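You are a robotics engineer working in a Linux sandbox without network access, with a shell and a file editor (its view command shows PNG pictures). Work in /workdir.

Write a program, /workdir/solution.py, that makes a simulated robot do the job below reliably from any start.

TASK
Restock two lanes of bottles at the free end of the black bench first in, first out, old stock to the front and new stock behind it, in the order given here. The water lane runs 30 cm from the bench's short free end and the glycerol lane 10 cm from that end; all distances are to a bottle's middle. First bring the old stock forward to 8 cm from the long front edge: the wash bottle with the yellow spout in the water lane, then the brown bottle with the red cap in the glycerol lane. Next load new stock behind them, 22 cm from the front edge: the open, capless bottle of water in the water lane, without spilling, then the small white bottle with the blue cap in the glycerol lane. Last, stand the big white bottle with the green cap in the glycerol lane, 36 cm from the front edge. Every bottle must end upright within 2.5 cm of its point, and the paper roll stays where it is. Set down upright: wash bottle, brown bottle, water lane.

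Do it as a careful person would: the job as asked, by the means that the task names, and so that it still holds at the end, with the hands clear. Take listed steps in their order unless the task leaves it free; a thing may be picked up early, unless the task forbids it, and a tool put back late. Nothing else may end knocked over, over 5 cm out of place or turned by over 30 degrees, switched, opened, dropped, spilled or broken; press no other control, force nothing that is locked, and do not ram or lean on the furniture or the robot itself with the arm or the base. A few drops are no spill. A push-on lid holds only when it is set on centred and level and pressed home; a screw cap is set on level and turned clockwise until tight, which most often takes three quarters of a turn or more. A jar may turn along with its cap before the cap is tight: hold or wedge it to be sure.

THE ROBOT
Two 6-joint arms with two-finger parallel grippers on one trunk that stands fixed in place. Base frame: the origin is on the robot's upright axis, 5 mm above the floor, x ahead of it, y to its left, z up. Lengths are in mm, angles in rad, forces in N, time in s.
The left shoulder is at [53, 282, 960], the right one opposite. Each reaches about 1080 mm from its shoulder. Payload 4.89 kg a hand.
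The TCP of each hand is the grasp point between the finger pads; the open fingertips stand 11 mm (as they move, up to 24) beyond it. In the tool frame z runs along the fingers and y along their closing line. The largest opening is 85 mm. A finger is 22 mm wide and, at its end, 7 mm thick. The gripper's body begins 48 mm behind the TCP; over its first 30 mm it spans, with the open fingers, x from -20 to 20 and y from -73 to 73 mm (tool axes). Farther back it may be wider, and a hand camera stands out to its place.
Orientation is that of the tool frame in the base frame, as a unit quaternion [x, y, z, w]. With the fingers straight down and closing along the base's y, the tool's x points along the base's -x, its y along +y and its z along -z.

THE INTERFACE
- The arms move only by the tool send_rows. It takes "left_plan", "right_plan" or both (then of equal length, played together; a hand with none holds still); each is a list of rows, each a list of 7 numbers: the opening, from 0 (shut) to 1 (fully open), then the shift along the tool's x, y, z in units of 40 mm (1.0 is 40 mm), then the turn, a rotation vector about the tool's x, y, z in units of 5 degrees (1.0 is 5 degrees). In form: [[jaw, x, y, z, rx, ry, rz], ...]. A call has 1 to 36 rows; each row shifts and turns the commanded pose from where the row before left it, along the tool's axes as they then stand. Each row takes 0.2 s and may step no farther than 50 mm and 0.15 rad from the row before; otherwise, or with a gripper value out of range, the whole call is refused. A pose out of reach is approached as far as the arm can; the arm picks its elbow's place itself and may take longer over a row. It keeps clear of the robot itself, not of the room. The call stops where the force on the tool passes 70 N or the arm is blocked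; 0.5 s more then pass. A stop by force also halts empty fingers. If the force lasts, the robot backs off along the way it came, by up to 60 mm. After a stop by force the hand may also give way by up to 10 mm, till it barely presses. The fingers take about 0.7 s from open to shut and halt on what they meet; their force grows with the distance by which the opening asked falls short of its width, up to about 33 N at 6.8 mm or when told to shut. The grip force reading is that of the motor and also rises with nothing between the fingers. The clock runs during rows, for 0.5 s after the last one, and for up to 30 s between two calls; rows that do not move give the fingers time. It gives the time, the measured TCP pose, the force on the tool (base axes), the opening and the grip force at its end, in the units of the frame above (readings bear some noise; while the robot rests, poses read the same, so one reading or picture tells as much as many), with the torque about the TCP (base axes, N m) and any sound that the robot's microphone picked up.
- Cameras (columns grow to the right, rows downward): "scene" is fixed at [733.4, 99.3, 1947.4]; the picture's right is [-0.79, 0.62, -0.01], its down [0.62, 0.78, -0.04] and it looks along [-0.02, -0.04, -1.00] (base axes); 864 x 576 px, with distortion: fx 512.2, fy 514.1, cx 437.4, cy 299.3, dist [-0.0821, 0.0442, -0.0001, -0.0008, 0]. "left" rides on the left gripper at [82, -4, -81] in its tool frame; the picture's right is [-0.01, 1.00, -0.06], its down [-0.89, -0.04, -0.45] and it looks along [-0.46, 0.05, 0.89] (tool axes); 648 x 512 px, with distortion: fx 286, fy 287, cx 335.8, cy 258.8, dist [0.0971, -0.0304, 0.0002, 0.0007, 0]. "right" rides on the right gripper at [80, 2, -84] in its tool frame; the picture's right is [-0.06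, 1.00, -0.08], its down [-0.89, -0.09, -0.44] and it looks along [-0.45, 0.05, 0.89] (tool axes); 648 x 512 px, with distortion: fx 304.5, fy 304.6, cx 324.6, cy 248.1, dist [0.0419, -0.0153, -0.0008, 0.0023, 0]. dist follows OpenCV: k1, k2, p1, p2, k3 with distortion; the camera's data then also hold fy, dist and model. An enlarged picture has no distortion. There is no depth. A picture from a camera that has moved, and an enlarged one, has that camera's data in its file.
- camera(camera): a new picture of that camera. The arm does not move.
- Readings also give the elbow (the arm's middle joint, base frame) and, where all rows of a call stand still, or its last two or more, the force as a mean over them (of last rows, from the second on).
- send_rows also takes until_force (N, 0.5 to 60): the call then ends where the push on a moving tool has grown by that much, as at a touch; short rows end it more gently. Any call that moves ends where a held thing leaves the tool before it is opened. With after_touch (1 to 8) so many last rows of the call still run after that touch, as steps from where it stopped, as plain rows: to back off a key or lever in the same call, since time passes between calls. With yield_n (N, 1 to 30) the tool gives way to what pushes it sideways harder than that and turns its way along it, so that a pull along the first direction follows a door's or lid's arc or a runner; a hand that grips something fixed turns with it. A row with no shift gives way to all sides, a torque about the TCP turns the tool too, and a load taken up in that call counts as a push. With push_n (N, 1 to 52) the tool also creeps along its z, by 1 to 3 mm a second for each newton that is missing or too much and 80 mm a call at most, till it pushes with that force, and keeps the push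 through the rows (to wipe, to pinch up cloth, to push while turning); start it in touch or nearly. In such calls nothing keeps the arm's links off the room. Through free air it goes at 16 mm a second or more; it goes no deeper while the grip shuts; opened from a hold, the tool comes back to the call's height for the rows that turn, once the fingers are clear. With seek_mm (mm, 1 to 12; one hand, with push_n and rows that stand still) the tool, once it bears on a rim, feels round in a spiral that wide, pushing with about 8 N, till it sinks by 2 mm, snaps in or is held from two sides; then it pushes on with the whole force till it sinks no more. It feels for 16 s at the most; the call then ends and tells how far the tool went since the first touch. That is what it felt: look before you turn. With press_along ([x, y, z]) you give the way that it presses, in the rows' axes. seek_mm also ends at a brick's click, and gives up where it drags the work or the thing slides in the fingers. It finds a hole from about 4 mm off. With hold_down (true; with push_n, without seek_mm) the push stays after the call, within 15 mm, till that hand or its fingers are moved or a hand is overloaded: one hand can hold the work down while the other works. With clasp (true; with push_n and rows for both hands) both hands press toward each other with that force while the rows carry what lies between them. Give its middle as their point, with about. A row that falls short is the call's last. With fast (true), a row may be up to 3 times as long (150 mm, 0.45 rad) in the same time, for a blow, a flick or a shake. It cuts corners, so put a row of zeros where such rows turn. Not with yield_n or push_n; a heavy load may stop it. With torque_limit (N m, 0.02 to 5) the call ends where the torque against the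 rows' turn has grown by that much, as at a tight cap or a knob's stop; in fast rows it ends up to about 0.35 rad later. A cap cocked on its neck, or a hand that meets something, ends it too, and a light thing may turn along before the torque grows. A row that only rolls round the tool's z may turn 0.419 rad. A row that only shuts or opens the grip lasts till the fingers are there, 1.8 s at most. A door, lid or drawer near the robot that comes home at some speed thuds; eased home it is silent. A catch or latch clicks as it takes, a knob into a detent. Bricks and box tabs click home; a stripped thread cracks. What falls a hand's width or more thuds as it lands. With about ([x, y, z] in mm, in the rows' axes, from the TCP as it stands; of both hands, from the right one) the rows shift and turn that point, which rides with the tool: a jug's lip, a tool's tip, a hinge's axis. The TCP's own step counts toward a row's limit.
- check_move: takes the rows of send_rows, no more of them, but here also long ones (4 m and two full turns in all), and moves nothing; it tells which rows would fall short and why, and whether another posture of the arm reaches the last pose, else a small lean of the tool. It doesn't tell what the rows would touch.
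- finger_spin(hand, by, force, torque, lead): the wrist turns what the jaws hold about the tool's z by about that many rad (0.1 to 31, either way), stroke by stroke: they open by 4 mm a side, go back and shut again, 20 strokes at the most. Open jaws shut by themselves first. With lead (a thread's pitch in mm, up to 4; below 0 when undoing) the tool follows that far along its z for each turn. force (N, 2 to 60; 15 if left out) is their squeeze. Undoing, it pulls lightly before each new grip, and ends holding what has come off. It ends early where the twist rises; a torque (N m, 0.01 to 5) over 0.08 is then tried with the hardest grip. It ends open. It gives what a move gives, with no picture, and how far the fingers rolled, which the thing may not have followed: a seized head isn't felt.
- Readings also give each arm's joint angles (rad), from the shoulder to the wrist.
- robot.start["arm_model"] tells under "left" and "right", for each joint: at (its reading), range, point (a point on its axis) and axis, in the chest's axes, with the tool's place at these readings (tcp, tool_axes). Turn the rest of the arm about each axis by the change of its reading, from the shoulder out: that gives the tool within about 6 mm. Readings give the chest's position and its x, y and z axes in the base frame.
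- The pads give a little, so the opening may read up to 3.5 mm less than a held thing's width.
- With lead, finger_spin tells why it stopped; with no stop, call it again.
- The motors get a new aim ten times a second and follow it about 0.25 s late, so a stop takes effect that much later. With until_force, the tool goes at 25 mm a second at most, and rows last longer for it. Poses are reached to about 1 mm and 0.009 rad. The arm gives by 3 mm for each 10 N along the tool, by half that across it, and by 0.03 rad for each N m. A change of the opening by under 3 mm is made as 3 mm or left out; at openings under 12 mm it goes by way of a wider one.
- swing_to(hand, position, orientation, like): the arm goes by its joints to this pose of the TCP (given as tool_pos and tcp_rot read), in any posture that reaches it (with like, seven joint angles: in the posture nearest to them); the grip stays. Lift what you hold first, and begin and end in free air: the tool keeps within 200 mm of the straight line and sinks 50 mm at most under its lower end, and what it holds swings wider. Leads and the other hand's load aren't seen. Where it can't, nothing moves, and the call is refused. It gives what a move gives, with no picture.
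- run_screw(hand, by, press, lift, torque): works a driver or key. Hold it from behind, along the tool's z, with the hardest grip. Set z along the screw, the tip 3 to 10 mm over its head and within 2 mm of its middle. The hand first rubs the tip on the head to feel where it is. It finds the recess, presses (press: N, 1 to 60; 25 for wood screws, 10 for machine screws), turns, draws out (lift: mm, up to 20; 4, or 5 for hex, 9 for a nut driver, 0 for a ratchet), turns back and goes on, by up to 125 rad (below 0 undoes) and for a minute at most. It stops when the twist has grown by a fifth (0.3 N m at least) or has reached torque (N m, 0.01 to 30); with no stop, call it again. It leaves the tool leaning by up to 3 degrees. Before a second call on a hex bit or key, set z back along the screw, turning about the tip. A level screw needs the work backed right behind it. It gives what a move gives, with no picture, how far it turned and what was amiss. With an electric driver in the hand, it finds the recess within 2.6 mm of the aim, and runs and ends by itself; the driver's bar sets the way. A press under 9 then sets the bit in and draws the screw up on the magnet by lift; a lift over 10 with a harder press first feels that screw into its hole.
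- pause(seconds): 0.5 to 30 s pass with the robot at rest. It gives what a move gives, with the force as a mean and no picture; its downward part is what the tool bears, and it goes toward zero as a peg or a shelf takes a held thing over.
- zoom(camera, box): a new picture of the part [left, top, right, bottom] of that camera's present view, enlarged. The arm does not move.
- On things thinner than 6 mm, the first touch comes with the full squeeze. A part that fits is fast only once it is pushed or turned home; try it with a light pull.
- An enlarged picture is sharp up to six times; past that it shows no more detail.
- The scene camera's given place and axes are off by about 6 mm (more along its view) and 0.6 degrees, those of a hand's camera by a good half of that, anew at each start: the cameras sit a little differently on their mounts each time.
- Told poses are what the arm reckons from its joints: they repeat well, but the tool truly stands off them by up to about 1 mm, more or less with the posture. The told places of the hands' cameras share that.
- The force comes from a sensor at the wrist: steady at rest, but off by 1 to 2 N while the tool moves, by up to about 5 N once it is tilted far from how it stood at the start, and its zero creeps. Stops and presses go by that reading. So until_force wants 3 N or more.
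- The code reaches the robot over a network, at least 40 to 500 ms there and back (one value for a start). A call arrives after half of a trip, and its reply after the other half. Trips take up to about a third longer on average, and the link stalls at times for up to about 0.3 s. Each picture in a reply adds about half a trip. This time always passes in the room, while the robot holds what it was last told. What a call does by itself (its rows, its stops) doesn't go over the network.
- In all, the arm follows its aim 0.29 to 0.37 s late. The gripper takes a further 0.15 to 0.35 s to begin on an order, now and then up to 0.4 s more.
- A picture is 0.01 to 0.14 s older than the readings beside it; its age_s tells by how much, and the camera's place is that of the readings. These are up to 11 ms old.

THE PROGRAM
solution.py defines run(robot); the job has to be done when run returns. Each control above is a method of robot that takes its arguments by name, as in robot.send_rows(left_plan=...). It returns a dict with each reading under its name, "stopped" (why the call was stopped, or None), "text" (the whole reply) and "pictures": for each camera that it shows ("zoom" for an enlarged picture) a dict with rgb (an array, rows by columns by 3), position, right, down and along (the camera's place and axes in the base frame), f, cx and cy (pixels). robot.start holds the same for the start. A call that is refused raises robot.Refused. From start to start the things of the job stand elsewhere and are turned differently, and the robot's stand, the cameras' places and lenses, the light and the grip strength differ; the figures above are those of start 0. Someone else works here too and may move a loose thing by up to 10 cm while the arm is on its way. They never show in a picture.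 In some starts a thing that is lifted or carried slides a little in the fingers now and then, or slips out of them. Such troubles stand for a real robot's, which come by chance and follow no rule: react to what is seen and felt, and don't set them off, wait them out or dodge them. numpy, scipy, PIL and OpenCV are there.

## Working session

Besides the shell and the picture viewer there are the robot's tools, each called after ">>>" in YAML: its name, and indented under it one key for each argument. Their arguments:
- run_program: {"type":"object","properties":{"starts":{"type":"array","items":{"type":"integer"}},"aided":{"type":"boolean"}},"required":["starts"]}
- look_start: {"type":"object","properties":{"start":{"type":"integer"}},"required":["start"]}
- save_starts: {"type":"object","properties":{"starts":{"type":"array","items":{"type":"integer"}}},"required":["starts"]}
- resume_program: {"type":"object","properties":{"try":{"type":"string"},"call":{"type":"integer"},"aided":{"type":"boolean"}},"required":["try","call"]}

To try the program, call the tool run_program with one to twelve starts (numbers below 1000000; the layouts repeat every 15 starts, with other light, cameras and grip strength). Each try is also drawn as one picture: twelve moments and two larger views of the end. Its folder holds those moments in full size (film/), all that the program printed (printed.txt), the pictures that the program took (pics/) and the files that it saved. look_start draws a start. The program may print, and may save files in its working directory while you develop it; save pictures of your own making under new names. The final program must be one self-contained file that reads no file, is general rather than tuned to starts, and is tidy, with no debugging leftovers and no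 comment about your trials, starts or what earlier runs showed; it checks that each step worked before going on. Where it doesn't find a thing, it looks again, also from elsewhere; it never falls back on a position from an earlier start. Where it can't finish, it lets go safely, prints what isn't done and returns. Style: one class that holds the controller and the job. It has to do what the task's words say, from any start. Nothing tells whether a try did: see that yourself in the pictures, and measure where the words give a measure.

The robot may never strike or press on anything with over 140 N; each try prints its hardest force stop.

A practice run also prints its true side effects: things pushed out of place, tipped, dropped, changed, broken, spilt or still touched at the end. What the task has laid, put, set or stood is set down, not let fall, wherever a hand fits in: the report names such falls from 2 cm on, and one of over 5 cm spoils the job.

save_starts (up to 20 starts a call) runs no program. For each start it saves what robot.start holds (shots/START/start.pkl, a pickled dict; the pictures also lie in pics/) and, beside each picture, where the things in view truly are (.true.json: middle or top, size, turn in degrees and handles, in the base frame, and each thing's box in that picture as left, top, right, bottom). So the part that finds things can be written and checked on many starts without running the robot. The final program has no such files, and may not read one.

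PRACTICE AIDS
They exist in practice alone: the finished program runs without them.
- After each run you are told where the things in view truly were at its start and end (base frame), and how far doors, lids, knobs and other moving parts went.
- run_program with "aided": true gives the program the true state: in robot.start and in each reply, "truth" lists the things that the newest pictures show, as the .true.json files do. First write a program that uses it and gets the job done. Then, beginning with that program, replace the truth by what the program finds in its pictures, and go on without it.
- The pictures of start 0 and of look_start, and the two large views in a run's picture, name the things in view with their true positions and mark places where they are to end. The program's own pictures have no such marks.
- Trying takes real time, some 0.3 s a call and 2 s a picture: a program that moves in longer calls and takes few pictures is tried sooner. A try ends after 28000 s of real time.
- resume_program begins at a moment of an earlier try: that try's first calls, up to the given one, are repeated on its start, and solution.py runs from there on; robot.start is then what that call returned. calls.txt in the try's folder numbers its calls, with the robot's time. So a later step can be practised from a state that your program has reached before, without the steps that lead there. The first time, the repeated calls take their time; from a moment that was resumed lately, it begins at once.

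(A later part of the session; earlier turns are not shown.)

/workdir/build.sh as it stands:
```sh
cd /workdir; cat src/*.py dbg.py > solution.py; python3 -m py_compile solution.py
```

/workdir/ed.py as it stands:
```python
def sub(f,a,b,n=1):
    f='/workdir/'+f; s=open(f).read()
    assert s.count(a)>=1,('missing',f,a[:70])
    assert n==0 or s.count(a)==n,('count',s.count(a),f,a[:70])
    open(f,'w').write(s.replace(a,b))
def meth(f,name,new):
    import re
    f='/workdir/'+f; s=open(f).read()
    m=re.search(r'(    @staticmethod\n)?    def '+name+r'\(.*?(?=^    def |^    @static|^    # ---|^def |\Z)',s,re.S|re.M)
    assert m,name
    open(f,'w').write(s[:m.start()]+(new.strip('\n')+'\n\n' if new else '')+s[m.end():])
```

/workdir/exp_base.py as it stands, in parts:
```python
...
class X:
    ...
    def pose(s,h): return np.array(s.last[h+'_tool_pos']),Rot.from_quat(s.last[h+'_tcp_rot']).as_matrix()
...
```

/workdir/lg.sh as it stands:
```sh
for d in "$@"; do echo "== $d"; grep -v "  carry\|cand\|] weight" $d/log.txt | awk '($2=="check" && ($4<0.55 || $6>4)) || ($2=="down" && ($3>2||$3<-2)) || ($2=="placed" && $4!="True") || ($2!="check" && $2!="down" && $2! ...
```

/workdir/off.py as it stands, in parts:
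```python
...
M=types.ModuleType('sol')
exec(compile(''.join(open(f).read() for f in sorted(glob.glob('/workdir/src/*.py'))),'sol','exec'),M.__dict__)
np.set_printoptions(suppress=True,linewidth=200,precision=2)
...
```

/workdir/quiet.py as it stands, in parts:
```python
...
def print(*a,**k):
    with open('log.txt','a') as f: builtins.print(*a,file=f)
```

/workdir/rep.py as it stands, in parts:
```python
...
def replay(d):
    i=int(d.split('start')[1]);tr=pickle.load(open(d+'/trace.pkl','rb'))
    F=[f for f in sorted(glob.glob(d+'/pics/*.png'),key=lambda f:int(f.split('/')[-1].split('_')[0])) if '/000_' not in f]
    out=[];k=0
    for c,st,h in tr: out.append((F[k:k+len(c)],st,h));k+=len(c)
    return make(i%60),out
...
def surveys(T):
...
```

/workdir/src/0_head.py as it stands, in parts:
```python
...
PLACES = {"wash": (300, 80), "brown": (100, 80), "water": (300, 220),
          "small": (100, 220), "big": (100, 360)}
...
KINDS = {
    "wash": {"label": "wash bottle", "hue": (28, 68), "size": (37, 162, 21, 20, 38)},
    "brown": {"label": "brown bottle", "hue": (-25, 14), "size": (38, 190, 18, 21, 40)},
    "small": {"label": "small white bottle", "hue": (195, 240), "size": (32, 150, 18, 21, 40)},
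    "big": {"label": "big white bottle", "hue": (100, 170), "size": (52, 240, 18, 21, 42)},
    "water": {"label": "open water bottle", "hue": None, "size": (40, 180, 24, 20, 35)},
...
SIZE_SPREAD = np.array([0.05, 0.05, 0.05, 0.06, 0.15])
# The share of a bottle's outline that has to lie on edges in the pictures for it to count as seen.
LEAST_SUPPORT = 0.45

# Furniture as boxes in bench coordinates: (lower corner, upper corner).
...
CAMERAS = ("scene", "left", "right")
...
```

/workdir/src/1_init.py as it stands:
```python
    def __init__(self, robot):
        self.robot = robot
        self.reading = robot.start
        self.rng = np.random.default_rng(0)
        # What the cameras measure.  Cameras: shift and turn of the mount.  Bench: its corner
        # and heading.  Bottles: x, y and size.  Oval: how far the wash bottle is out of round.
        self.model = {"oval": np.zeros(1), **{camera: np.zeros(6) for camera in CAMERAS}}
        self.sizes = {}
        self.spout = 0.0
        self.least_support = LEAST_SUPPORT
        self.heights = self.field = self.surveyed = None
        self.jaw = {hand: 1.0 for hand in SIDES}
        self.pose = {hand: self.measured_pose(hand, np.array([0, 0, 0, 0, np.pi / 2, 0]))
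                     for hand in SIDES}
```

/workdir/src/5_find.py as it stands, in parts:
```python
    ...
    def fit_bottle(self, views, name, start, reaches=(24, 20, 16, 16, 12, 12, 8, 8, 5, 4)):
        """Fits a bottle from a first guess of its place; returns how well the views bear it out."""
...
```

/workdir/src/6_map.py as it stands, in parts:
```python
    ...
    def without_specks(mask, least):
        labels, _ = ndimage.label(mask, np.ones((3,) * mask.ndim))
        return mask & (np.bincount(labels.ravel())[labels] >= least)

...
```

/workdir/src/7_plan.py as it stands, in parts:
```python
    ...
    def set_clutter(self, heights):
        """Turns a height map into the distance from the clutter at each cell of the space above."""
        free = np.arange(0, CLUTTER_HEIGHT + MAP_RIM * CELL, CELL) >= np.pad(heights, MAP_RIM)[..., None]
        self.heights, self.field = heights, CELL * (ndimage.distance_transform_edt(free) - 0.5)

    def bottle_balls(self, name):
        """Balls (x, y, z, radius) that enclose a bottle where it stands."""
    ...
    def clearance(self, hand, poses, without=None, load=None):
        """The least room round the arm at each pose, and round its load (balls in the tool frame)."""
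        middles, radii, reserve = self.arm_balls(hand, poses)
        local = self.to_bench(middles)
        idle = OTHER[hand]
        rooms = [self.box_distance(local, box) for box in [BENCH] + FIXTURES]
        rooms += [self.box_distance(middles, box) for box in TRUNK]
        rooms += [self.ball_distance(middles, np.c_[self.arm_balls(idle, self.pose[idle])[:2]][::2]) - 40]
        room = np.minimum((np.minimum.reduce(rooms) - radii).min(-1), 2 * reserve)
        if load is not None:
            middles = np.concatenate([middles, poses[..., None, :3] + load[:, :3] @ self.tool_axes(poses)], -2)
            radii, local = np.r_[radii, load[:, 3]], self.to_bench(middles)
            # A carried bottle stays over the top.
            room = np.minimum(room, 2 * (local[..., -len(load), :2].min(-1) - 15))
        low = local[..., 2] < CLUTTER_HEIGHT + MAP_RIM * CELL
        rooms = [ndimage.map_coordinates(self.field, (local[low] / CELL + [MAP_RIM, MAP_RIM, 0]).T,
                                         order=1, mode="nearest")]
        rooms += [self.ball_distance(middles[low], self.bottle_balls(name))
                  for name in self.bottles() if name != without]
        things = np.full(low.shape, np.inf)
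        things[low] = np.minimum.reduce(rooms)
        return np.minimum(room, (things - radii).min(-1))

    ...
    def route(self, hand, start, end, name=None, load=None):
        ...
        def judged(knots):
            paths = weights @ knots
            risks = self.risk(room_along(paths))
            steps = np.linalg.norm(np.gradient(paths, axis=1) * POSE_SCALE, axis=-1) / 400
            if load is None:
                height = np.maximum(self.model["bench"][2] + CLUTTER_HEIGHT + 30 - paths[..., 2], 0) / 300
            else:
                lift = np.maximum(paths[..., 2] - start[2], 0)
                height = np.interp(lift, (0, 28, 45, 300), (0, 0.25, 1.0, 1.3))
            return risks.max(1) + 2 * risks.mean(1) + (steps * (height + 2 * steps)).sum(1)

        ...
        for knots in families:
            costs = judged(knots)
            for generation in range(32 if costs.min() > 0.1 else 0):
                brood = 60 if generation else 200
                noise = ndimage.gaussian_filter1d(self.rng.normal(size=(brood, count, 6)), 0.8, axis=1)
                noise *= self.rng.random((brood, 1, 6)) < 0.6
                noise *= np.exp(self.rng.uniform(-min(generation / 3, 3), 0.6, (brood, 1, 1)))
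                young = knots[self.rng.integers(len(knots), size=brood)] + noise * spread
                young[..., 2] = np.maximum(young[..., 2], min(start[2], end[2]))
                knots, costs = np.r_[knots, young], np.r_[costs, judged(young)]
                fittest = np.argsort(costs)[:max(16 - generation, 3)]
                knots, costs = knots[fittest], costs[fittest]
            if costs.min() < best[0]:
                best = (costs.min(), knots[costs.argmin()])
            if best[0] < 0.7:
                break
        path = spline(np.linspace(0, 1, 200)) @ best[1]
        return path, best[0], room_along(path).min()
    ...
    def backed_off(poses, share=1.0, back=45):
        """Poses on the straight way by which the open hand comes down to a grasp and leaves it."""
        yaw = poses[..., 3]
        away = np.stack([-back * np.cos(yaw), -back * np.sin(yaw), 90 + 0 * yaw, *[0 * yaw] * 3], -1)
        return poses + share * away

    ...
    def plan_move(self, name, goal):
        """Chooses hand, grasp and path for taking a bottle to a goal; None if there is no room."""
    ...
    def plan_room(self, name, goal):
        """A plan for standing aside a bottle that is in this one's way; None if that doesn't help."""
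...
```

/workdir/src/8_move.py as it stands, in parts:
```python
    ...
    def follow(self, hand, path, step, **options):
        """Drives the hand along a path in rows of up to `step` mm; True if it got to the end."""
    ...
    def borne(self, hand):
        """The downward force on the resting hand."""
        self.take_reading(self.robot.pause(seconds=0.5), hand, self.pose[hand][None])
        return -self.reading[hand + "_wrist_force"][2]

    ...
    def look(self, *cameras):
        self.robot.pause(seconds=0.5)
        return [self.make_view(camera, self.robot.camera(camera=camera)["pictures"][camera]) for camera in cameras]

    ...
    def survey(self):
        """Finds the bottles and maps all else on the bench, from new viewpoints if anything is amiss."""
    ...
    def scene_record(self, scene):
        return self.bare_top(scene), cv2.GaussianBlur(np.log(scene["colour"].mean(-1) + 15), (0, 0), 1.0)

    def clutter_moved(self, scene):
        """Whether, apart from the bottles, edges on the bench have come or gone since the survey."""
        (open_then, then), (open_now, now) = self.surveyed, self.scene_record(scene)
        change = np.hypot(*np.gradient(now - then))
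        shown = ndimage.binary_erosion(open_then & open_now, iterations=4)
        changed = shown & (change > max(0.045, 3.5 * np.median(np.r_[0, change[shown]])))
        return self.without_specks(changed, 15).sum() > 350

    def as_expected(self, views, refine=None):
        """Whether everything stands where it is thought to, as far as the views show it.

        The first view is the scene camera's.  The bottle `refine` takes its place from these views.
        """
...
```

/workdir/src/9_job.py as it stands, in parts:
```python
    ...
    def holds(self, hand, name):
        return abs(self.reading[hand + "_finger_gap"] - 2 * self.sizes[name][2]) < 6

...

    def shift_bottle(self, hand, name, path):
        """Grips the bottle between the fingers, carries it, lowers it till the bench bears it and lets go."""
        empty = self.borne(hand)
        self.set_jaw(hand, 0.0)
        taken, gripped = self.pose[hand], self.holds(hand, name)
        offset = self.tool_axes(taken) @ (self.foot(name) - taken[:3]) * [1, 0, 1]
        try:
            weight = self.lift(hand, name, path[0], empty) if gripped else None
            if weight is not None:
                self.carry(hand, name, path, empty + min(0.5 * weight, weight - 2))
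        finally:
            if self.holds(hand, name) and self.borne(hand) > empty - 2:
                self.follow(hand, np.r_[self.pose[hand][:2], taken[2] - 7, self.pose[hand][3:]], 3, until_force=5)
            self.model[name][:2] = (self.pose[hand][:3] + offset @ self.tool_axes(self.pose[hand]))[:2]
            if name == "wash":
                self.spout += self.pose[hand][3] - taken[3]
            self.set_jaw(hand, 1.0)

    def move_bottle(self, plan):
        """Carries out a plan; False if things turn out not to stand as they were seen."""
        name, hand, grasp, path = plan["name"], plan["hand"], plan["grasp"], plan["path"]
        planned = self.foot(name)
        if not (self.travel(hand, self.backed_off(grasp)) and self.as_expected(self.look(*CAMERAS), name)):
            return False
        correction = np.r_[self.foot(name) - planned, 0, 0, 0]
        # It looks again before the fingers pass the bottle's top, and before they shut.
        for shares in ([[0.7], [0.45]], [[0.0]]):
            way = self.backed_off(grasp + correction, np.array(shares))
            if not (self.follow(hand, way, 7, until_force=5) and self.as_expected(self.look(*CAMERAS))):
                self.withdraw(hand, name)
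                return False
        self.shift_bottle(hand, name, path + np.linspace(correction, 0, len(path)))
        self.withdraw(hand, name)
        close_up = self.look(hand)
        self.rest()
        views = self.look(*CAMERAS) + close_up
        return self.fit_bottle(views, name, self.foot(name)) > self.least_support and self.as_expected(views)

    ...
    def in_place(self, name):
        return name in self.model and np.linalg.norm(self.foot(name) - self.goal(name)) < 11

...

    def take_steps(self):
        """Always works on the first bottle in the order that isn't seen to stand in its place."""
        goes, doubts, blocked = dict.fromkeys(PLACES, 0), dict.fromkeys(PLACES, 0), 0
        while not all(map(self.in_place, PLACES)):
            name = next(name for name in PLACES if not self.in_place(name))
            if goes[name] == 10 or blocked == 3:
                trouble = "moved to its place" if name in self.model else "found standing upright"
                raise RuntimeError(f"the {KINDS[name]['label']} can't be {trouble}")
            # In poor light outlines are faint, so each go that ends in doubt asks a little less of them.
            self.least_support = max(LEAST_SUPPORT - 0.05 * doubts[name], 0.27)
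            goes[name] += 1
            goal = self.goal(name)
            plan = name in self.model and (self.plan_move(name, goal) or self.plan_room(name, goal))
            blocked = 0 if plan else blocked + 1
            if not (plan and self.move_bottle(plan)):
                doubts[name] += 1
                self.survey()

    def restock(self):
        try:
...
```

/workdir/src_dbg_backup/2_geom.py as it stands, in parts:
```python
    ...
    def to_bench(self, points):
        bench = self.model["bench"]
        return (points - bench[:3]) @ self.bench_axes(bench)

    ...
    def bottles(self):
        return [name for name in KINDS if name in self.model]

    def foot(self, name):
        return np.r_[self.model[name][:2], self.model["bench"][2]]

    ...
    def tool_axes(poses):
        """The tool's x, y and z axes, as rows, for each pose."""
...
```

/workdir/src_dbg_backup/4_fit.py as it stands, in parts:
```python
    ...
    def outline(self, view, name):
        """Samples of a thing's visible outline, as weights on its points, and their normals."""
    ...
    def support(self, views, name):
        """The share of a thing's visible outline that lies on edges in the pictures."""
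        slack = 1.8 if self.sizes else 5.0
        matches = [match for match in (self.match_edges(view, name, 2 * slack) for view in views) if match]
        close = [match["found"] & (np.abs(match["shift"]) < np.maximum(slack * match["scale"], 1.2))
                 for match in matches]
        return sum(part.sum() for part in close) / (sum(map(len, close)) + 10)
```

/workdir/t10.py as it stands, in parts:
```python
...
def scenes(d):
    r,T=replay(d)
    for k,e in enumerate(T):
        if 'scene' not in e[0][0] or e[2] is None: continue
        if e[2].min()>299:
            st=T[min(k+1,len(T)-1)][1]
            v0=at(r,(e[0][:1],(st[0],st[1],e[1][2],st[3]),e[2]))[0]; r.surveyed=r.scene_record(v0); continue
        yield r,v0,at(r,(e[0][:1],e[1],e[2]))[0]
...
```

```bash
cd /workdir && cat > /tmp/e.py <<'EOF'
import sys; sys.path.insert(0,'/workdir')
from ed import *
meth('src/8_move.py','clutter_moved','''
    def clutter_moved(self, scene):
        """Whether, apart from the bottles, edges on the bench have come or gone since the survey."""
        (open_then, then), (open_now, now) = self.surveyed, self.scene_record(scene)
        change, *edges = (np.hypot(*np.gradient(shade)) for shade in (now - then, now, then))
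        shown = ndimage.binary_erosion(open_then & open_now, iterations=4)
        noise = max(0.045, 3.5 * np.median(np.r_[0, change[shown]]))
        # The arm's shadow only alters the strength of edges that are in both pictures.
        in_both = np.minimum(*(ndimage.grey_dilation(edge, 3) for edge in edges))
        changed = shown & (change > np.maximum(noise, 1.5 * in_both))
        return self.without_specks(changed, 15).sum() > 250 * (1 + self.doubts)
''')
sub('src/1_init.py','''        self.least_support = LEAST_SUPPORT
''','''        # Goes at the present bottle that ended in a new survey.  As poor light may be the
        # reason, each makes the checks a little less strict.
        self.doubts = 0
''')
meth('src/9_job.py','take_steps','''
    def take_steps(self):
        """Always works on the first bottle in the order that isn't seen to stand in its place."""
        goes, blocked, previous = dict.fromkeys(PLACES, 0), 0, None
        while not all(map(self.in_place, PLACES)):
            name = next(name for name in PLACES if not self.in_place(name))
            if goes[name] == 12 or blocked == 4:
                trouble = "moved to its place" if name in self.model else "found standing upright"
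                raise RuntimeError(f"the {KINDS[name]['label']} can't be {trouble}")
            if name != previous:
                self.doubts, previous = 0, name
            goes[name] += 1
            goal = self.goal(name)
            plan = name in self.model and (self.plan_move(name, goal) or self.plan_room(name, goal))
            blocked = 0 if plan else blocked + 1
            if not (plan and self.move_bottle(plan)):
                self.doubts += 1
                self.survey()
''')
sub('src/4_fit.py','''        return sum(part.sum() for part in close) / (sum(map(len, close)) + 10)
''','''        return sum(part.sum() for part in close) / (sum(map(len, close)) + 10)

    def least_support(self):
        """The support that a bottle needs in order to count as seen."""
        return max(0.45 - 0.05 * self.doubts, 0.25)
''')
sub('src/0_head.py','''# The share of a bottle's outline that has to lie on edges in the pictures for it to count as seen.
LEAST_SUPPORT = 0.45
''','')
import re,glob
for f in glob.glob('/workdir/src/*.py'):
    s=open(f).read(); open(f,'w').write(re.sub(r'self\.least_support(?!\()','self.least_support()',s))
EOF
python3 /tmp/e.py && sh build.sh && grep -n -i "least_support" src/*.py && cat > t12.py <<'EOF'
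from t10 import *
for d in sys.argv[1:]: print(d,sum(r.clutter_moved(v) for r,v0,v in scenes(d)))
EOF
python3 t12.py runs/017_start147014 runs/017_start94507; for f in runs/01[4-7]*/log.txt; do awk '$2=="check" && $5>0.3{print $5,$3,FILENAME,$7,$8,$9,$10}' $f; done | sort -n | head -12
```

```text
src/4_fit.py:148:    def least_support(self):
src/5_find.py:82:        needed = self.least_support() + (-0.1 if KINDS[name]["hue"] else 0.25)
src/8_move.py:168:            confirmed = new_support > self.least_support() and shift < 8
src/8_move.py:171:            if not confirmed and old_support < self.least_support():
src/9_job.py:71:        return self.fit_bottle(views, name, self.foot(name)) > self.least_support() and self.as_expected(views)
runs/017_start147014 0
runs/017_start94507 0
0.54 wash runs/017_start115510/log.txt [23, 0, 13] 
0.57 wash runs/017_start84006/log.txt [0, 0, 48] 
0.6 brown runs/016_start2012/log.txt [61, 9, 0] 
0.6 wash runs/017_start84006/log.txt [0, 0, 48] 
0.61 brown runs/016_start2012/log.txt [65, 9, 0] 
0.61 wash runs/016_start2008/log.txt [0, 0, 59] 
0.62 brown runs/015_start1015/log.txt [64, 31, 0] 
0.62 brown runs/016_start2012/log.txt [65, 9, 0] 
0.62 wash runs/017_start84006/log.txt [0, 0, 48] 
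0.63 brown runs/016_start2012/log.txt [65, 9, 0] 
0.63 brown runs/016_start2012/log.txt [65, 9, 0] 
0.63 brown runs/016_start2012/log.txt [65, 9, 0] 
```

```bash
cd /workdir && cat > /tmp/e.py <<'EOF'
import sys; sys.path.insert(0,'/workdir')
from ed import *
meth('src/8_move.py','as_expected','''
    def as_expected(self, views, target=None):
        """Whether everything stands where it is thought to, as far as the views show it.

        The first view is the scene camera's.  The bottle `target` takes its place from these views.
        """
        # If surveys keep finding a bottle that these views miss, something hides it from here.
        for name in [target] if target and self.doubts > 2 else self.bottles():
            if sum(len(self.outline(view, name)[0]) for view in views) < 30:
                continue
            before, old_support = self.model[name], self.support(views, name)
            new_support = self.fit_bottle(views, name, before, (10, 7, 5, 4))
            shift = np.linalg.norm((self.model[name] - before)[:2])
            confirmed = new_support > self.least_support() and shift < 8
            if not (confirmed and name == target):
                self.model[name] = before
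            if not confirmed and old_support < self.least_support():
                return False
        return not self.clutter_moved(views[0])
''')
sub('src/9_job.py','''        correction = np.r_[self.foot(name) - planned, 0, 0, 0]
        # It looks again before the fingers pass the bottle's top, and before they shut.
        for shares in ([[0.7], [0.45]], [[0.0]]):
            way = self.backed_off(grasp + correction, np.array(shares))
            if not (self.follow(hand, way, 7, until_force=5) and self.as_expected(self.look(*CAMERAS))):
''','''        # It looks again before the fingers pass the bottle's top, and before they shut.
        for shares in ([[0.75], [0.45]], [[0.3], [0.0]]):
            correction = np.r_[self.foot(name) - planned, 0, 0, 0]
            way = self.backed_off(grasp + correction, np.array(shares))
            if not (self.follow(hand, way, 7, until_force=5) and self.as_expected(self.look(*CAMERAS), name)):
''')
EOF
python3 /tmp/e.py && sh build.sh && rm -rf runs/00[1-5]_*/pics
```

```text
(no output)
```

>>> run_program:
  starts: [147014,201,202,203,204,205,206,207,208,210,212,213]

```text
start 147014: the program ran to its end; ended at 609 s after 380 calls; force stops 0; side effects: none; picture: runs/018_start147014/film.png
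truly, at the start (base frame, mm): wash bottle middle [998.0, 252.0, 982.0], turned -159.0 degrees; wash worktop top [1109.0, 303.0, 878.0], turned -130.0 degrees; glycerol bottle middle [802.0, -199.0, 973.0], turned -55.0 degrees; water bottle middle [798.0, 337.0, 968.0], turned 132.0 degrees; glycerol bottle middle [872.0, -27.0, 953.0], turned -162.0 degrees; glycerol bottle middle [1049.0, 114.0, 998.0], turned -149.0 degrees
truly, at the end (base frame, mm): wash bottle middle [640.0, 150.0, 982.0], turned -172.0 degrees; wash worktop top [1109.0, 303.0, 878.0], turned -130.0 degrees; glycerol bottle middle [504.0, -2.0, 973.0], turned -55.0 degrees; water bottle middle [740.0, 61.0, 968.0], turned 128.0 degrees; glycerol bottle middle [610.0, -95.0, 953.0], turned -149.0 degrees; glycerol bottle middle [719.0, -182.0, 998.0], turned -153.0 degrees
All five bottles stand in their places.
goals [632 150] [504  -4] [739  60] [611 -94] [ 719 -183] 334 MB surveys 1 grips 8

start 201: the program ran to its end; ended at 479 s after 284 calls; force stops 0; side effects: none; picture: runs/018_start201/film.png
truly, at the start (base frame, mm): wash bottle middle [959.0, 114.0, 986.0], turned -137.0 degrees; glycerol bottle middle [763.0, -265.0, 970.0], turned 57.0 degrees; water bottle middle [799.0, 203.0, 965.0], turned -96.0 degrees; glycerol bottle middle [808.0, -142.0, 950.0], turned -69.0 degrees; glycerol bottle middle [919.0, -79.0, 995.0], turned 133.0 degrees
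truly, at the end (base frame, mm): wash bottle middle [596.0, 52.0, 986.0], turned -149.0 degrees; wash worktop top [1082.0, 141.0, 876.0], turned -137.0 degrees; glycerol bottle middle [443.0, -87.0, 970.0], turned 52.0 degrees; water bottle middle [685.0, -55.0, 965.0], turned -101.0 degrees; glycerol bottle middle [539.0, -192.0, 950.0], turned -64.0 degrees; glycerol bottle middle [635.0, -293.0, 995.0], turned 136.0 degrees
All five bottles stand in their places.
goals [590  47] [444 -89] [686 -55] [ 539 -191] [ 635 -294] 326 MB surveys 1 grips 5

start 202: the program ran to its end; ended at 478 s after 301 calls; force stops 0; side effects: none; picture: runs/018_start202/film.png
truly, at the start (base frame, mm): wash bottle middle [939.0, -23.0, 973.0], turned -149.0 degrees; glycerol bottle middle [644.0, -378.0, 970.0], turned -115.0 degrees; water bottle middle [780.0, 120.0, 965.0], turned 78.0 degrees; glycerol bottle middle [747.0, -227.0, 950.0], turned 131.0 degrees; glycerol bottle middle [887.0, -159.0, 995.0], turned 131.0 degrees
truly, at the end (base frame, mm): wash bottle middle [653.0, 7.0, 973.0], turned -143.0 degrees; glycerol bottle middle [492.0, -127.0, 970.0], turned -102.0 degrees; water bottle middle [736.0, -104.0, 965.0], turned 87.0 degrees; glycerol bottle middle [584.0, -234.0, 950.0], turned 120.0 degrees; glycerol bottle middle [673.0, -341.0, 995.0], turned 124.0 degrees
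All five bottles stand in their places.
goals [645   3] [ 493 -127] [ 736 -103] [ 585 -233] [ 676 -339] 342 MB surveys 1 grips 6

start 203: the program ran to its end; ended at 531 s after 286 calls; force stops 0; side effects: none; picture: runs/018_start203/film.png
truly, at the start (base frame, mm): wash bottle middle [820.0, 231.0, 990.0], turned -142.0 degrees; glycerol bottle middle [668.0, -216.0, 981.0], turned 16.0 degrees; water bottle middle [707.0, 257.0, 976.0], turned -48.0 degrees; glycerol bottle middle [738.0, -37.0, 961.0], turned -82.0 degrees; glycerol bottle middle [841.0, 65.0, 1006.0], turned 155.0 degrees
truly, at the end (base frame, mm): wash bottle middle [571.0, 138.0, 990.0], turned -165.0 degrees; glycerol bottle middle [439.0, -20.0, 981.0], turned 13.0 degrees; water bottle middle [676.0, 51.0, 976.0], turned -44.0 degrees; glycerol bottle middle [549.0, -105.0, 961.0], turned -71.0 degrees; glycerol bottle middle [660.0, -191.0, 1006.0], turned 148.0 degrees
All five bottles stand in their places.
goals [562 139] [438 -19] [672  52] [ 549 -105] [ 659 -192] 341 MB surveys 1 grips 5

start 204: the program ran to its end; ended at 502 s after 298 calls; force stops 0; side effects: none; picture: runs/018_start204/film.png
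truly, at the start (base frame, mm): wash bottle middle [1049.0, -33.0, 987.0], turned -124.0 degrees; wash worktop top [1086.0, 209.0, 881.0], turned -132.0 degrees; glycerol bottle middle [814.0, -448.0, 976.0], turned -118.0 degrees; water bottle middle [815.0, 65.0, 971.0], turned -69.0 degrees; glycerol bottle middle [854.0, -290.0, 956.0], turned 65.0 degrees; glycerol bottle middle [991.0, -203.0, 1001.0], turned 143.0 degrees
truly, at the end (base frame, mm): wash bottle middle [606.0, 80.0, 987.0], turned -118.0 degrees; wash worktop top [1086.0, 209.0, 881.0], turned -132.0 degrees; glycerol bottle middle [472.0, -77.0, 976.0], turned -79.0 degrees; water bottle middle [708.0, -21.0, 971.0], turned -70.0 degrees; glycerol bottle middle [575.0, -170.0, 956.0], turned 90.0 degrees; glycerol bottle middle [678.0, -262.0, 1001.0], turned 145.0 degrees
All five bottles stand in their places.
goals [604  74] [470 -75] [708 -19] [ 575 -168] [ 679 -262] 313 MB surveys 1 grips 5

start 205: the program ran to its end; ended at 592 s after 289 calls; force stops 0; side effects: none; picture: runs/018_start205/film.png
truly, at the start (base frame, mm): wash bottle middle [1017.0, 195.0, 988.0], turned -133.0 degrees; wash worktop top [1121.0, 264.0, 888.0], turned -134.0 degrees; glycerol bottle middle [739.0, -245.0, 983.0], turned 125.0 degrees; water bottle middle [826.0, 296.0, 978.0], turned -55.0 degrees; glycerol bottle middle [852.0, -47.0, 963.0], turned -125.0 degrees; glycerol bottle middle [979.0, 44.0, 1008.0], turned 31.0 degrees
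truly, at the end (base frame, mm): wash bottle middle [641.0, 156.0, 988.0], turned -137.0 degrees; wash worktop top [1121.0, 264.0, 888.0], turned -134.0 degrees; glycerol bottle middle [493.0, 7.0, 983.0], turned 125.0 degrees; water bottle middle [733.0, 52.0, 978.0], turned -59.0 degrees; glycerol bottle middle [594.0, -90.0, 963.0], turned -122.0 degrees; glycerol bottle middle [693.0, -190.0, 1008.0], turned 21.0 degrees
All five bottles stand in their places.
goals [633 150] [493   7] [733  52] [593 -91] [ 693 -189] 342 MB surveys 1 grips 5

start 206: the program ran to its end; ended at 497 s after 274 calls; force stops 0; side effects: none; picture: runs/018_start206/film.png
truly, at the start (base frame, mm): wash bottle middle [877.0, -30.0, 985.0], turned -166.0 degrees; wash worktop top [1089.0, 68.0, 880.0], turned -142.0 degrees; glycerol bottle middle [646.0, -374.0, 974.0], turned 172.0 degrees; water bottle middle [755.0, 70.0, 969.0], turned -147.0 degrees; glycerol bottle middle [742.0, -274.0, 954.0], turned -92.0 degrees; glycerol bottle middle [921.0, -194.0, 999.0], turned -63.0 degrees
truly, at the end (base frame, mm): wash bottle middle [598.0, 19.0, 985.0], turned -160.0 degrees; wash worktop top [1089.0, 68.0, 880.0], turned -142.0 degrees; glycerol bottle middle [435.0, -109.0, 974.0], turned 170.0 degrees; water bottle middle [678.0, -92.0, 969.0], turned -159.0 degrees; glycerol bottle middle [522.0, -218.0, 954.0], turned -76.0 degrees; glycerol bottle middle [605.0, -328.0, 999.0], turned -60.0 degrees
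All five bottles stand in their places.
goals [590  17] [ 433 -107] [677 -93] [ 520 -217] [ 607 -326] 344 MB surveys 1 grips 5

start 207: the program ran to its end; ended at 524 s after 285 calls; force stops 0; side effects: none; picture: runs/018_start207/film.png
truly, at the start (base frame, mm): wash bottle middle [889.0, 94.0, 993.0], turned -138.0 degrees; wash worktop top [1081.0, 143.0, 883.0], turned -136.0 degrees; glycerol bottle middle [692.0, -307.0, 978.0], turned 53.0 degrees; water bottle middle [728.0, 206.0, 973.0], turned 79.0 degrees; glycerol bottle middle [758.0, -153.0, 958.0], turned 179.0 degrees; glycerol bottle middle [944.0, -41.0, 1003.0], turned -55.0 degrees; specimen jar middle [855.0, -288.0, 933.0], turned 64.0 degrees
truly, at the end (base frame, mm): wash bottle middle [597.0, 48.0, 993.0], turned -148.0 degrees; wash worktop top [1081.0, 143.0, 883.0], turned -136.0 degrees; glycerol bottle middle [445.0, -95.0, 978.0], turned 52.0 degrees; water bottle middle [686.0, -60.0, 973.0], turned 79.0 degrees; glycerol bottle middle [544.0, -197.0, 958.0], turned -165.0 degrees; glycerol bottle middle [640.0, -299.0, 1003.0], turned -63.0 degrees
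All five bottles stand in their places.
goals [590  42] [446 -97] [687 -59] [ 543 -197] [ 640 -298] 332 MB surveys 1 grips 5

start 208: the program ran to its end; ended at 544 s after 276 calls; force stops 0; side effects: none; picture: runs/018_start208/film.png
truly, at the start (base frame, mm): wash bottle middle [963.0, 132.0, 985.0], turned -154.0 degrees; glycerol bottle middle [675.0, -214.0, 980.0], turned 35.0 degrees; water bottle middle [794.0, 192.0, 975.0], turned -55.0 degrees; glycerol bottle middle [741.0, -114.0, 960.0], turned -161.0 degrees; glycerol bottle middle [892.0, -43.0, 1005.0], turned 133.0 degrees; specimen jar middle [806.0, -399.0, 935.0], turned -130.0 degrees
truly, at the end (base frame, mm): wash bottle middle [594.0, 105.0, 985.0], turned -171.0 degrees; wash worktop top [1075.0, 198.0, 885.0], turned -137.0 degrees; glycerol bottle middle [437.0, -32.0, 980.0], turned 34.0 degrees; water bottle middle [676.0, 4.0, 975.0], turned -57.0 degrees; glycerol bottle middle [532.0, -134.0, 960.0], turned -166.0 degrees; glycerol bottle middle [628.0, -238.0, 1005.0], turned 139.0 degrees
All five bottles stand in their places.
goals [582 105] [436 -32] [678   3] [ 532 -134] [ 628 -236] 316 MB surveys 1 grips 5

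start 210: the program ran to its end; ended at 450 s after 281 calls; force stops 0; side effects: none; picture: runs/018_start210/film.png
truly, at the start (base frame, mm): wash bottle middle [937.0, 242.0, 978.0], turned -150.0 degrees; wash worktop top [1071.0, 370.0, 875.0], turned -128.0 degrees; glycerol bottle middle [681.0, -185.0, 970.0], turned 31.0 degrees; water bottle middle [752.0, 327.0, 965.0], turned 99.0 degrees; glycerol bottle middle [794.0, 9.0, 950.0], turned -99.0 degrees; glycerol bottle middle [917.0, 100.0, 995.0], turned 57.0 degrees
truly, at the end (base frame, mm): wash bottle middle [604.0, 208.0, 978.0], turned -145.0 degrees; wash worktop top [1071.0, 370.0, 875.0], turned -128.0 degrees; glycerol bottle middle [474.0, 48.0, 970.0], turned 33.0 degrees; water bottle middle [709.0, 116.0, 965.0], turned 101.0 degrees; glycerol bottle middle [583.0, -41.0, 950.0], turned -89.0 degrees; glycerol bottle middle [693.0, -127.0, 995.0], turned 49.0 degrees
All five bottles stand in their places.
goals [598 204] [474  47] [708 117] [584 -40] [ 694 -126] 324 MB surveys 1 grips 5

start 212: the program ran to its end; ended at 671 s after 319 calls; force stops 0; side effects: none; picture: runs/018_start212/film.png
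truly, at the start (base frame, mm): wash bottle middle [976.0, -8.0, 977.0], turned -147.0 degrees; glycerol bottle middle [773.0, -439.0, 974.0], turned 64.0 degrees; water bottle middle [826.0, 49.0, 969.0], turned 80.0 degrees; glycerol bottle middle [825.0, -282.0, 954.0], turned 1.0 degrees; glycerol bottle middle [1007.0, -169.0, 999.0], turned -148.0 degrees
truly, at the end (base frame, mm): wash bottle middle [610.0, 88.0, 977.0], turned -132.0 degrees; wash worktop top [1095.0, 186.0, 879.0], turned -135.0 degrees; glycerol bottle middle [462.0, -59.0, 974.0], turned 98.0 degrees; water bottle middle [702.0, -18.0, 969.0], turned 81.0 degrees; glycerol bottle middle [559.0, -160.0, 954.0], turned 23.0 degrees; glycerol bottle middle [657.0, -259.0, 999.0], turned -148.0 degrees
All five bottles stand in their places.
goals [604  81] [461 -60] [702 -19] [ 559 -159] [ 658 -259] 313 MB surveys 1 grips 6

start 213: the program ran to its end; ended at 629 s after 308 calls; force stops 0; side effects: none; picture: runs/018_start213/film.png
truly, at the start (base frame, mm): wash bottle middle [989.0, -7.0, 984.0], turned -151.0 degrees; wash worktop top [1105.0, 151.0, 875.0], turned -136.0 degrees; glycerol bottle middle [713.0, -344.0, 970.0], turned 175.0 degrees; water bottle middle [856.0, 34.0, 965.0], turned 17.0 degrees; glycerol bottle middle [792.0, -218.0, 950.0], turned 141.0 degrees; glycerol bottle middle [918.0, -150.0, 995.0], turned -17.0 degrees; specimen jar middle [779.0, 196.0, 942.0], turned -46.0 degrees
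truly, at the end (base frame, mm): wash bottle middle [620.0, 58.0, 984.0], turned -143.0 degrees; wash worktop top [1105.0, 151.0, 875.0], turned -136.0 degrees; glycerol bottle middle [467.0, -87.0, 970.0], turned 174.0 degrees; water bottle middle [711.0, -47.0, 965.0], turned 15.0 degrees; glycerol bottle middle [566.0, -186.0, 950.0], turned 155.0 degrees; glycerol bottle middle [664.0, -287.0, 995.0], turned -18.0 degrees
All five bottles stand in their places.
goals [613  53] [468 -86] [710 -49] [ 565 -187] [ 662 -288] 331 MB surveys 1 grips 6
```

```bash
cd /workdir && sh lg.sh runs/018_* | grep -v "ABORT" | sed 's/stopped in row.*by as mu[ch]*//'
```

```text
== runs/018_start147014
[106] survey 0.91 wash [601. 289.] 0.90 brown [141. 434.] 0.89 small [318. 378.] 0.98 big [539. 423.] 0.96 water [550.  87.] 0.90
[144] STOP left  [30.9   8.9   3.02  0.02 -0.    0.  ] [-0.3, 1.0, 4.7] 36.5
[280] STOP left  [ 9.68 -6.38 -0.38  0.01 -0.    0.  ] [0.3, 0.6, -10.3] 35.3
[283] down 2.8
[508] STOP left  [ 6.49  8.48  4.44 -0.   -0.01  0.01] [-0.3, 0.9, 6.8] 36.1
[511] down 15.3
== runs/018_start201
[111] survey 0.89 wash [602. 284.] 0.90 brown [213. 427.] 0.91 small [330. 367.] 0.98 big [454. 398.] 0.98 water [559. 110.] 0.91
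== runs/018_start202
[108] survey 0.9 wash [493. 289.] 0.93 brown [ 51. 368.] 0.85 small [228. 321.] 0.97 big [378. 361.] 0.98 water [479.  80.] 0.88
[148] STOP left  [39.24  0.18  1.68 -0.03  0.    0.  ] [-0.4, -0.6, -0.7] 40.6
[403] down 2.5
== runs/018_start203
[123] survey 0.93 wash [518. 221.] 0.83 brown [ 86. 381.] 0.92 small [270. 326.] 0.98 big [414. 344.] 0.96 water [482. 120.] 0.80
== runs/018_start204
[110] survey 0.92 wash [504. 485.] 0.95 brown [ 52. 585.] 0.85 small [197. 509.] 0.98 big [353. 553.] 0.96 water [435. 243.] 0.92
== runs/018_start205
[133] survey 0.9 wash [587. 323.] 0.93 brown [ 92. 433.] 0.90 small [313. 374.] 0.98 big [467. 401.] 0.97 water [539. 116.] 0.90
== runs/018_start206
[120] survey 0.94 wash [484. 288.] 0.95 brown [101. 421.] 0.85 small [238. 402.] 0.98 big [429. 450.] 0.97 water [462. 140.] 0.89
== runs/018_start207
[122] survey 0.93 wash [538. 250.] 0.92 brown [132. 402.] 0.91 small [285. 337.] 0.98 big [497. 386.] 0.97 water [512.  58.] 0.85
[353] down 7.3
[511] down 3.9
== runs/018_start208
[127] survey 0.9 wash [581. 316.] 0.90 brown [150. 375.] 0.87 small [266. 347.] 0.97 big [425. 399.] 0.98 water [514. 161.] 0.91
== runs/018_start210
[102] survey 0.94 wash [526. 317.] 0.94 brown [ 46. 386.] 0.89 small [268. 355.] 0.98 big [416. 395.] 0.98 water [493. 125.] 0.86
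== runs/018_start212
[136] survey 0.89 wash [490. 401.] 0.94 brown [ 56. 569.] 0.91 small [203. 493.] 0.98 big [412. 540.] 0.95 water [436. 258.] 0.89
[336] STOP right  [ 43.59 -50.84   1.4   -0.09  -0.     0.  ] [-2.2, 1.0, 0.0] 36.0
[339] down 15.2
== runs/018_start213
[131] survey 0.87 wash [516. 379.] 0.92 brown [ 98. 435.] 0.88 small [242. 399.] 0.98 big [380. 437.] 0.98 water [462. 261.] 0.87
[300] STOP left  [ 11.27 -12.06   1.81  -0.    -0.01  -0.  ] [0.6, -2.7, -0.5] 36.0
[303] down 16.2
```

```bash
cd /workdir && grep PLAN runs/01[4-8]*/log.txt | awk '$NF>12 || $(NF-1)<12' | sed 's/\[ *[0-9.]* *[-0-9. ]*\]//2; s/runs.//; s/.log.txt//' | awk '{split($1,a,"start"); print (a[2]+0)%15, $0}' | sort -n
```

```text
0 016_start2010:[323] PLAN brown left  0.99 1 0.0
3 014_start78:[115] PLAN wash left  0.95 7 27.0
3 017_start42003:[109] PLAN wash right  0.92 8 1.0
3 018_start213:[131] PLAN wash left  1.04 8 9.0
5 017_start73505:[135] PLAN wash left  0.55 8 0.0
8 014_start83:[230] PLAN water left  0.14 30 22.0
8 017_start105008:[293] PLAN water left  0.14 32 27.0
9 014_start84:[130] PLAN wash right  2.1 4 37.0
9 017_start52509:[119] PLAN wash right  2.08 5 26.0
9 018_start204:[110] PLAN wash right  1.74 8 53.0
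12 016_start2007:[440] PLAN brown right  0.61 6 0.0
13 016_start2008:[199] PLAN brown right  0.54 6 0.0
```

View /workdir/runs/018_start204/film.png

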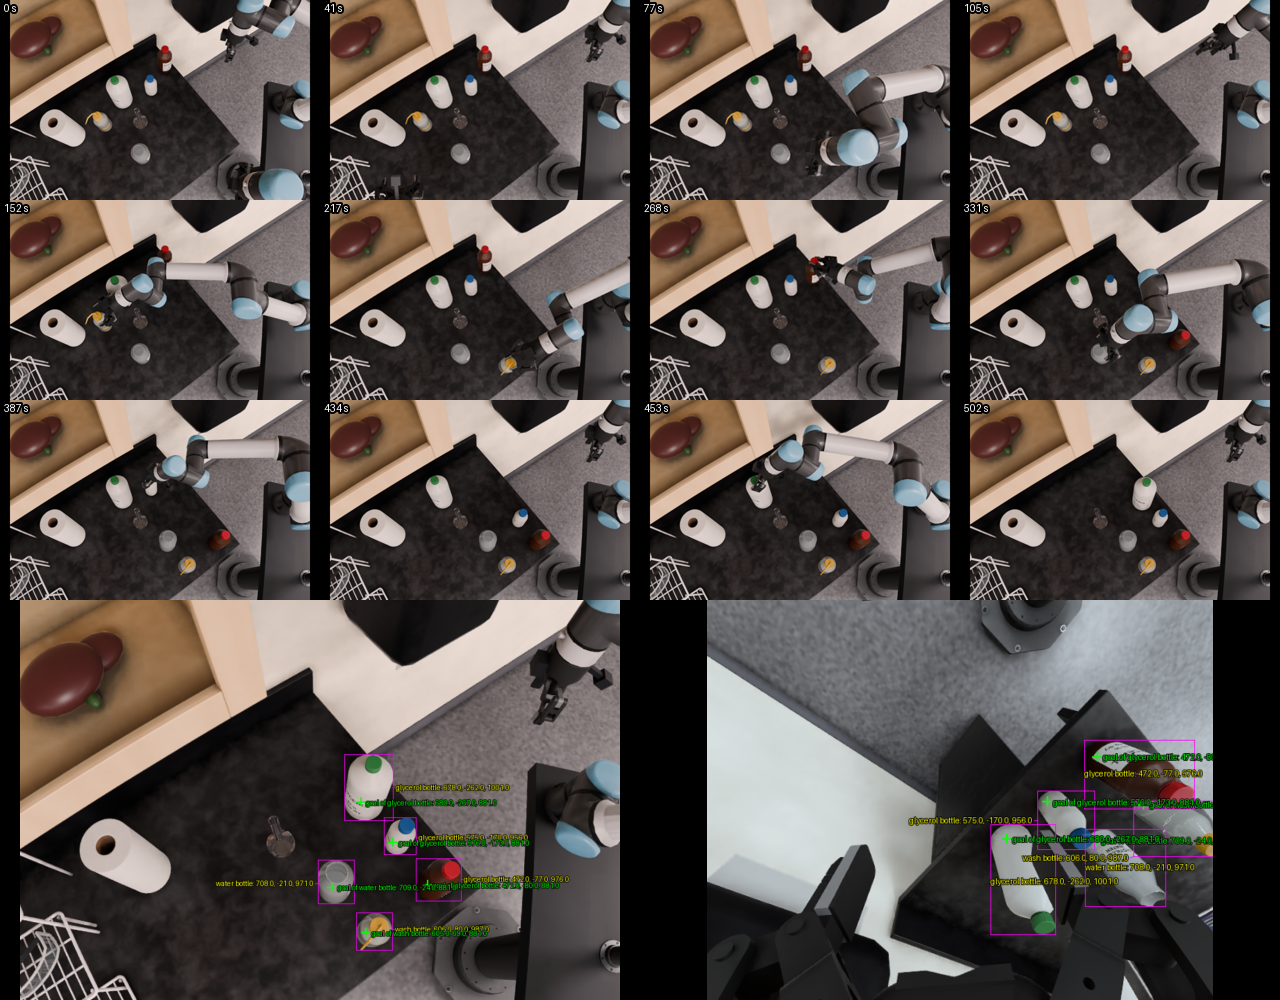

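```bash
cd /workdir && cat > t13.py <<'EOF'
from rep import *
import copy
for d,name,k in [a.split(':') for a in sys.argv[1:]]:
    r,T=replay(d);e=T[surveys(T)[0][1]+int(k)]
    r.model,r.sizes,r.pose,r.spout=copy.deepcopy(e[1]);r.pose=copy.deepcopy(M.REST);r.set_clutter(e[2])
    for seed in range(3):
        r.rng=np.random.default_rng(seed)
        p=r.plan_move(name,r.goal(name));P=p['path']
        load=r.bottle_balls(name);load[:,:3]=(load[:,:3]-p['grasp'][:3])@r.tool_axes(p['grasp']).T
        Q=P.copy();Q[:,2]=P[0,2]
        print(d,p['hand'],round(p['cost'],2),'pitch',round(P[0,4],2))
        print(' lift',(P[::12,2]-P[0,2]).round().astype(int));print(' room',r.clearance(p['hand'],P[::12],name,load).round().astype(int));print(' flat',r.clearance(p['hand'],Q[::12],name,load).round().astype(int))
    print(' uv',*r.to_bench(P[::24,:3])[:,:2].round().astype(int))
EOF
python3 t13.py runs/017_start105008:water:10 runs/018_start204:wash:0
```

```text
runs/017_start105008 left 0.14 pitch 1.08
 lift [ 0  0  0  0  0  0  0  3  8 14 20 25 28 26 22 14  6]
 room [71 66 60 55 54 50 48 45 41 37 34 32 33 33 32 34 36]
 flat [71 66 60 55 54 50 48 44 36 27 17  9  5  8 14 23 34]
runs/017_start105008 left 0.14 pitch 1.08
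 lift [ 0  0  0  0  0  0  0  4 12 21 26 27 26 23 20 14  6]
 room [71 62 57 57 58 60 51 41 35 33 33 32 33 34 36 37 36]
 flat [71 62 57 57 58 60 50 39 27 16  8  5 10 15 21 28 36]
runs/017_start105008 left 0.15 pitch 1.08
 lift [ 0  0  0  0  0  0  1  4 10 18 23 26 26 24 20 15  6]
 room [71 63 60 60 61 50 43 37 35 35 35 33 32 34 35 35 37]
 flat [71 63 59 60 60 50 42 35 28 21 14  8  7 12 18 25 35]
 uv [479 115] [460 135] [449 154] [431 172] [415 191] [399 207] [377 214] [353 218] [314 218]
runs/018_start204 right 1.62 pitch 0.47
 lift [ 0 11 19 23 24 20 12  6  3  1  0  0  1  2  5  6  3]
 room [  7  25   8   8   5  27  55  95 117 117 119 119 119 121  98  88 107]
 flat [  7  24   3 -14  -9  25  52  92 117 117 119 119 119 119  98  88 107]
runs/018_start204 right 1.61 pitch 0.47
 lift [ 0 12 20 25 26 21 12  8  8 13 17 20 21 18 13  8  3]
 room [  7  25  12   6   9   5  20  32  45  58  67  73  79  91 108 121 116]
 flat [  7  25   5   2 -11  -4  19  30  42  54  63  68  74  86 108 119 116]
runs/018_start204 right 1.67 pitch 0.47
 lift [ 0 17 26 27 26 24 21 18 17 15 12  8  3  1  0  0  0]
 room [  7  23  12  11  11   6  16  29  52  76  76  56  33  28  39  65 106]
 flat [  7  22   6   0 -13 -13  11  21  47  76  76  56  33  28  39  65 106]
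 uv [498 477] [473 377] [431 336] [347 284] [289 215] [292 159] [349 157] [359 140] [310  93]
```

```bash
cd /workdir && cat > t14.py <<'EOF'
from rep import *
import copy
for d in sys.argv[1:]:
    r,T=replay(d);e=T[surveys(T)[0][1]]
    r.model,r.sizes,r.pose,r.spout=copy.deepcopy(e[1]);r.pose=copy.deepcopy(M.REST);r.set_clutter(e[2]);out=[]
    for name in M.PLACES:
        g=r.goal(name);p=r.plan_move(name,g)
        if not p: out.append(name+' NONE');break
        P=p['path'];load=r.bottle_balls(name);load[:,:3]=(load[:,:3]-p['grasp'][:3])@r.tool_axes(p['grasp']).T
        L=P[:,2]-P[0,2];ds=np.linalg.norm(np.gradient(P[:,:3],axis=0),axis=1)
        out.append(f"{name} r{r.clearance(p['hand'],P,name,load).min():.0f} h{L.max():.0f}/{ds[L>6].sum():.0f}")
        r.model[name][:2]=g[:2]
        if name=='wash': r.spout+=P[-1,3]-P[0,3]
    print(int(d.split('start')[1])%15,*out,sep=' | ',flush=True)
EOF
R="runs/014_start78 runs/017_start42003 runs/018_start213 runs/014_start84 runs/017_start52509 runs/018_start204 runs/014_start83 runs/017_start105008 runs/017_start73505 runs/018_start208"
python3 t14.py $R > /tmp/a.txt &
sleep 8
cat > /tmp/e.py <<'EOF'
import sys; sys.path.insert(0,'/workdir')
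from ed import *
sub('src/7_plan.py','(0, 0.25, 1.0, 1.3)','(0, 0.5, 1.4, 1.7)')
sub('src/7_plan.py','''                young[..., 2] = np.maximum(young[..., 2], min(start[2], end[2]))
''','''                if load is not None:
                    young[self.rng.random((brood, count)) < 0.05, 2] = start[2]
                young[..., 2] = np.maximum(young[..., 2], min(start[2], end[2]))
''')
EOF
python3 /tmp/e.py; python3 t14.py $R > /tmp/b.txt; wait; cat /tmp/a.txt; echo; cat /tmp/b.txt
```

```text
3 | wash r8 h24/261 | brown r51 h0/0 | water r59 h0/0 | small r46 h0/0 | big r48 h0/0
3 | wash r8 h45/200 | brown r50 h0/0 | water r59 h0/0 | small r46 h0/0 | big r51 h0/0
3 | wash r8 h25/199 | brown r52 h0/0 | water r59 h0/0 | small r46 h0/0 | big r51 h0/0
9 | wash r4 h25/394 | brown r38 h0/0 | water r61 h0/0 | small r43 h0/0 | big r45 h0/0
9 | wash r3 h28/351 | brown r39 h0/0 | water r61 h0/0 | small r43 h0/0 | big r46 h0/0
9 | wash r4 h24/379 | brown r38 h0/0 | water r61 h0/0 | small r42 h0/0 | big r50 h0/0
8 | wash r23 h1/0 | brown r107 h0/0 | water r29 h22/121 | small r33 h0/0 | big r32 h0/0
8 | wash r24 h1/0 | brown r107 h0/0 | water r31 h28/106 | small r33 h0/0 | big r32 h0/0
5 | wash r8 h0/0 | brown r68 h0/0 | water r46 h0/0 | small r45 h0/0 | big r51 h0/0
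13 | wash r17 h0/0 | brown r44 h0/0 | water r29 h0/0 | small r36 h0/0 | big r51 h0/0

3 | wash r7 h21/172 | brown r51 h0/0 | water r59 h0/0 | small r46 h0/0 | big r48 h0/0
3 | wash r8 h31/179 | brown r50 h0/0 | water r59 h0/0 | small r46 h0/0 | big r51 h0/0
3 | wash r7 h5/0 | brown r52 h0/0 | water r59 h0/0 | small r46 h0/0 | big r51 h0/0
9 | wash r4 h32/223 | brown r38 h0/0 | water r61 h0/0 | small r43 h0/0 | big r44 h0/0
9 | wash r3 h28/306 | brown r39 h0/0 | water r61 h0/0 | small r43 h0/0 | big r46 h0/0
9 | wash r4 h30/294 | brown r38 h0/0 | water r61 h0/0 | small r42 h0/0 | big r50 h0/0
8 | wash r25 h0/0 | brown r107 h0/0 | water r25 h19/80 | small r33 h0/0 | big r32 h0/0
8 | wash r25 h0/0 | brown r107 h0/0 | water r27 h23/83 | small r33 h0/0 | big r32 h0/0
5 | wash r8 h0/0 | brown r68 h0/0 | water r46 h0/0 | small r45 h0/0 | big r51 h0/0
13 | wash r17 h0/0 | brown r44 h0/0 | water r29 h0/0 | small r36 h0/0 | big r51 h0/0
```

```bash
cd /workdir && cat > /tmp/e.py <<'EOF'
import sys; sys.path.insert(0,'/workdir')
from ed import *
sub('src/9_job.py','''            if self.holds(hand, name) and self.borne(hand) > empty - 2:
                self.follow(hand, np.r_[self.pose[hand][:2], taken[2] - 7, self.pose[hand][3:]], 3, until_force=5)
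''','''            self.set_down(hand, name, taken[2] - 7, empty)
''')
sub('src/9_job.py','''    def shift_bottle(self, hand, name, path):
        """Grips the bottle between the fingers, carries it, lowers it till the bench bears it and lets go."""
''','''    def set_down(self, hand, name, lowest, empty):
        """Lowers the bottle till it touches the bench, and goes on if the hand still bears it."""
        for least_load in (empty - 2, empty + 1, empty + 1):
            if not (self.holds(hand, name) and self.borne(hand) > least_load):
                return
            self.follow(hand, np.r_[self.pose[hand][:2], lowest, self.pose[hand][3:]], 3, until_force=5)

    def shift_bottle(self, hand, name, path):
        """Grips the bottle between the fingers, carries it, sets it down and lets go."""
''')
EOF
python3 /tmp/e.py; sh build.sh
```

```text
(no output)
```

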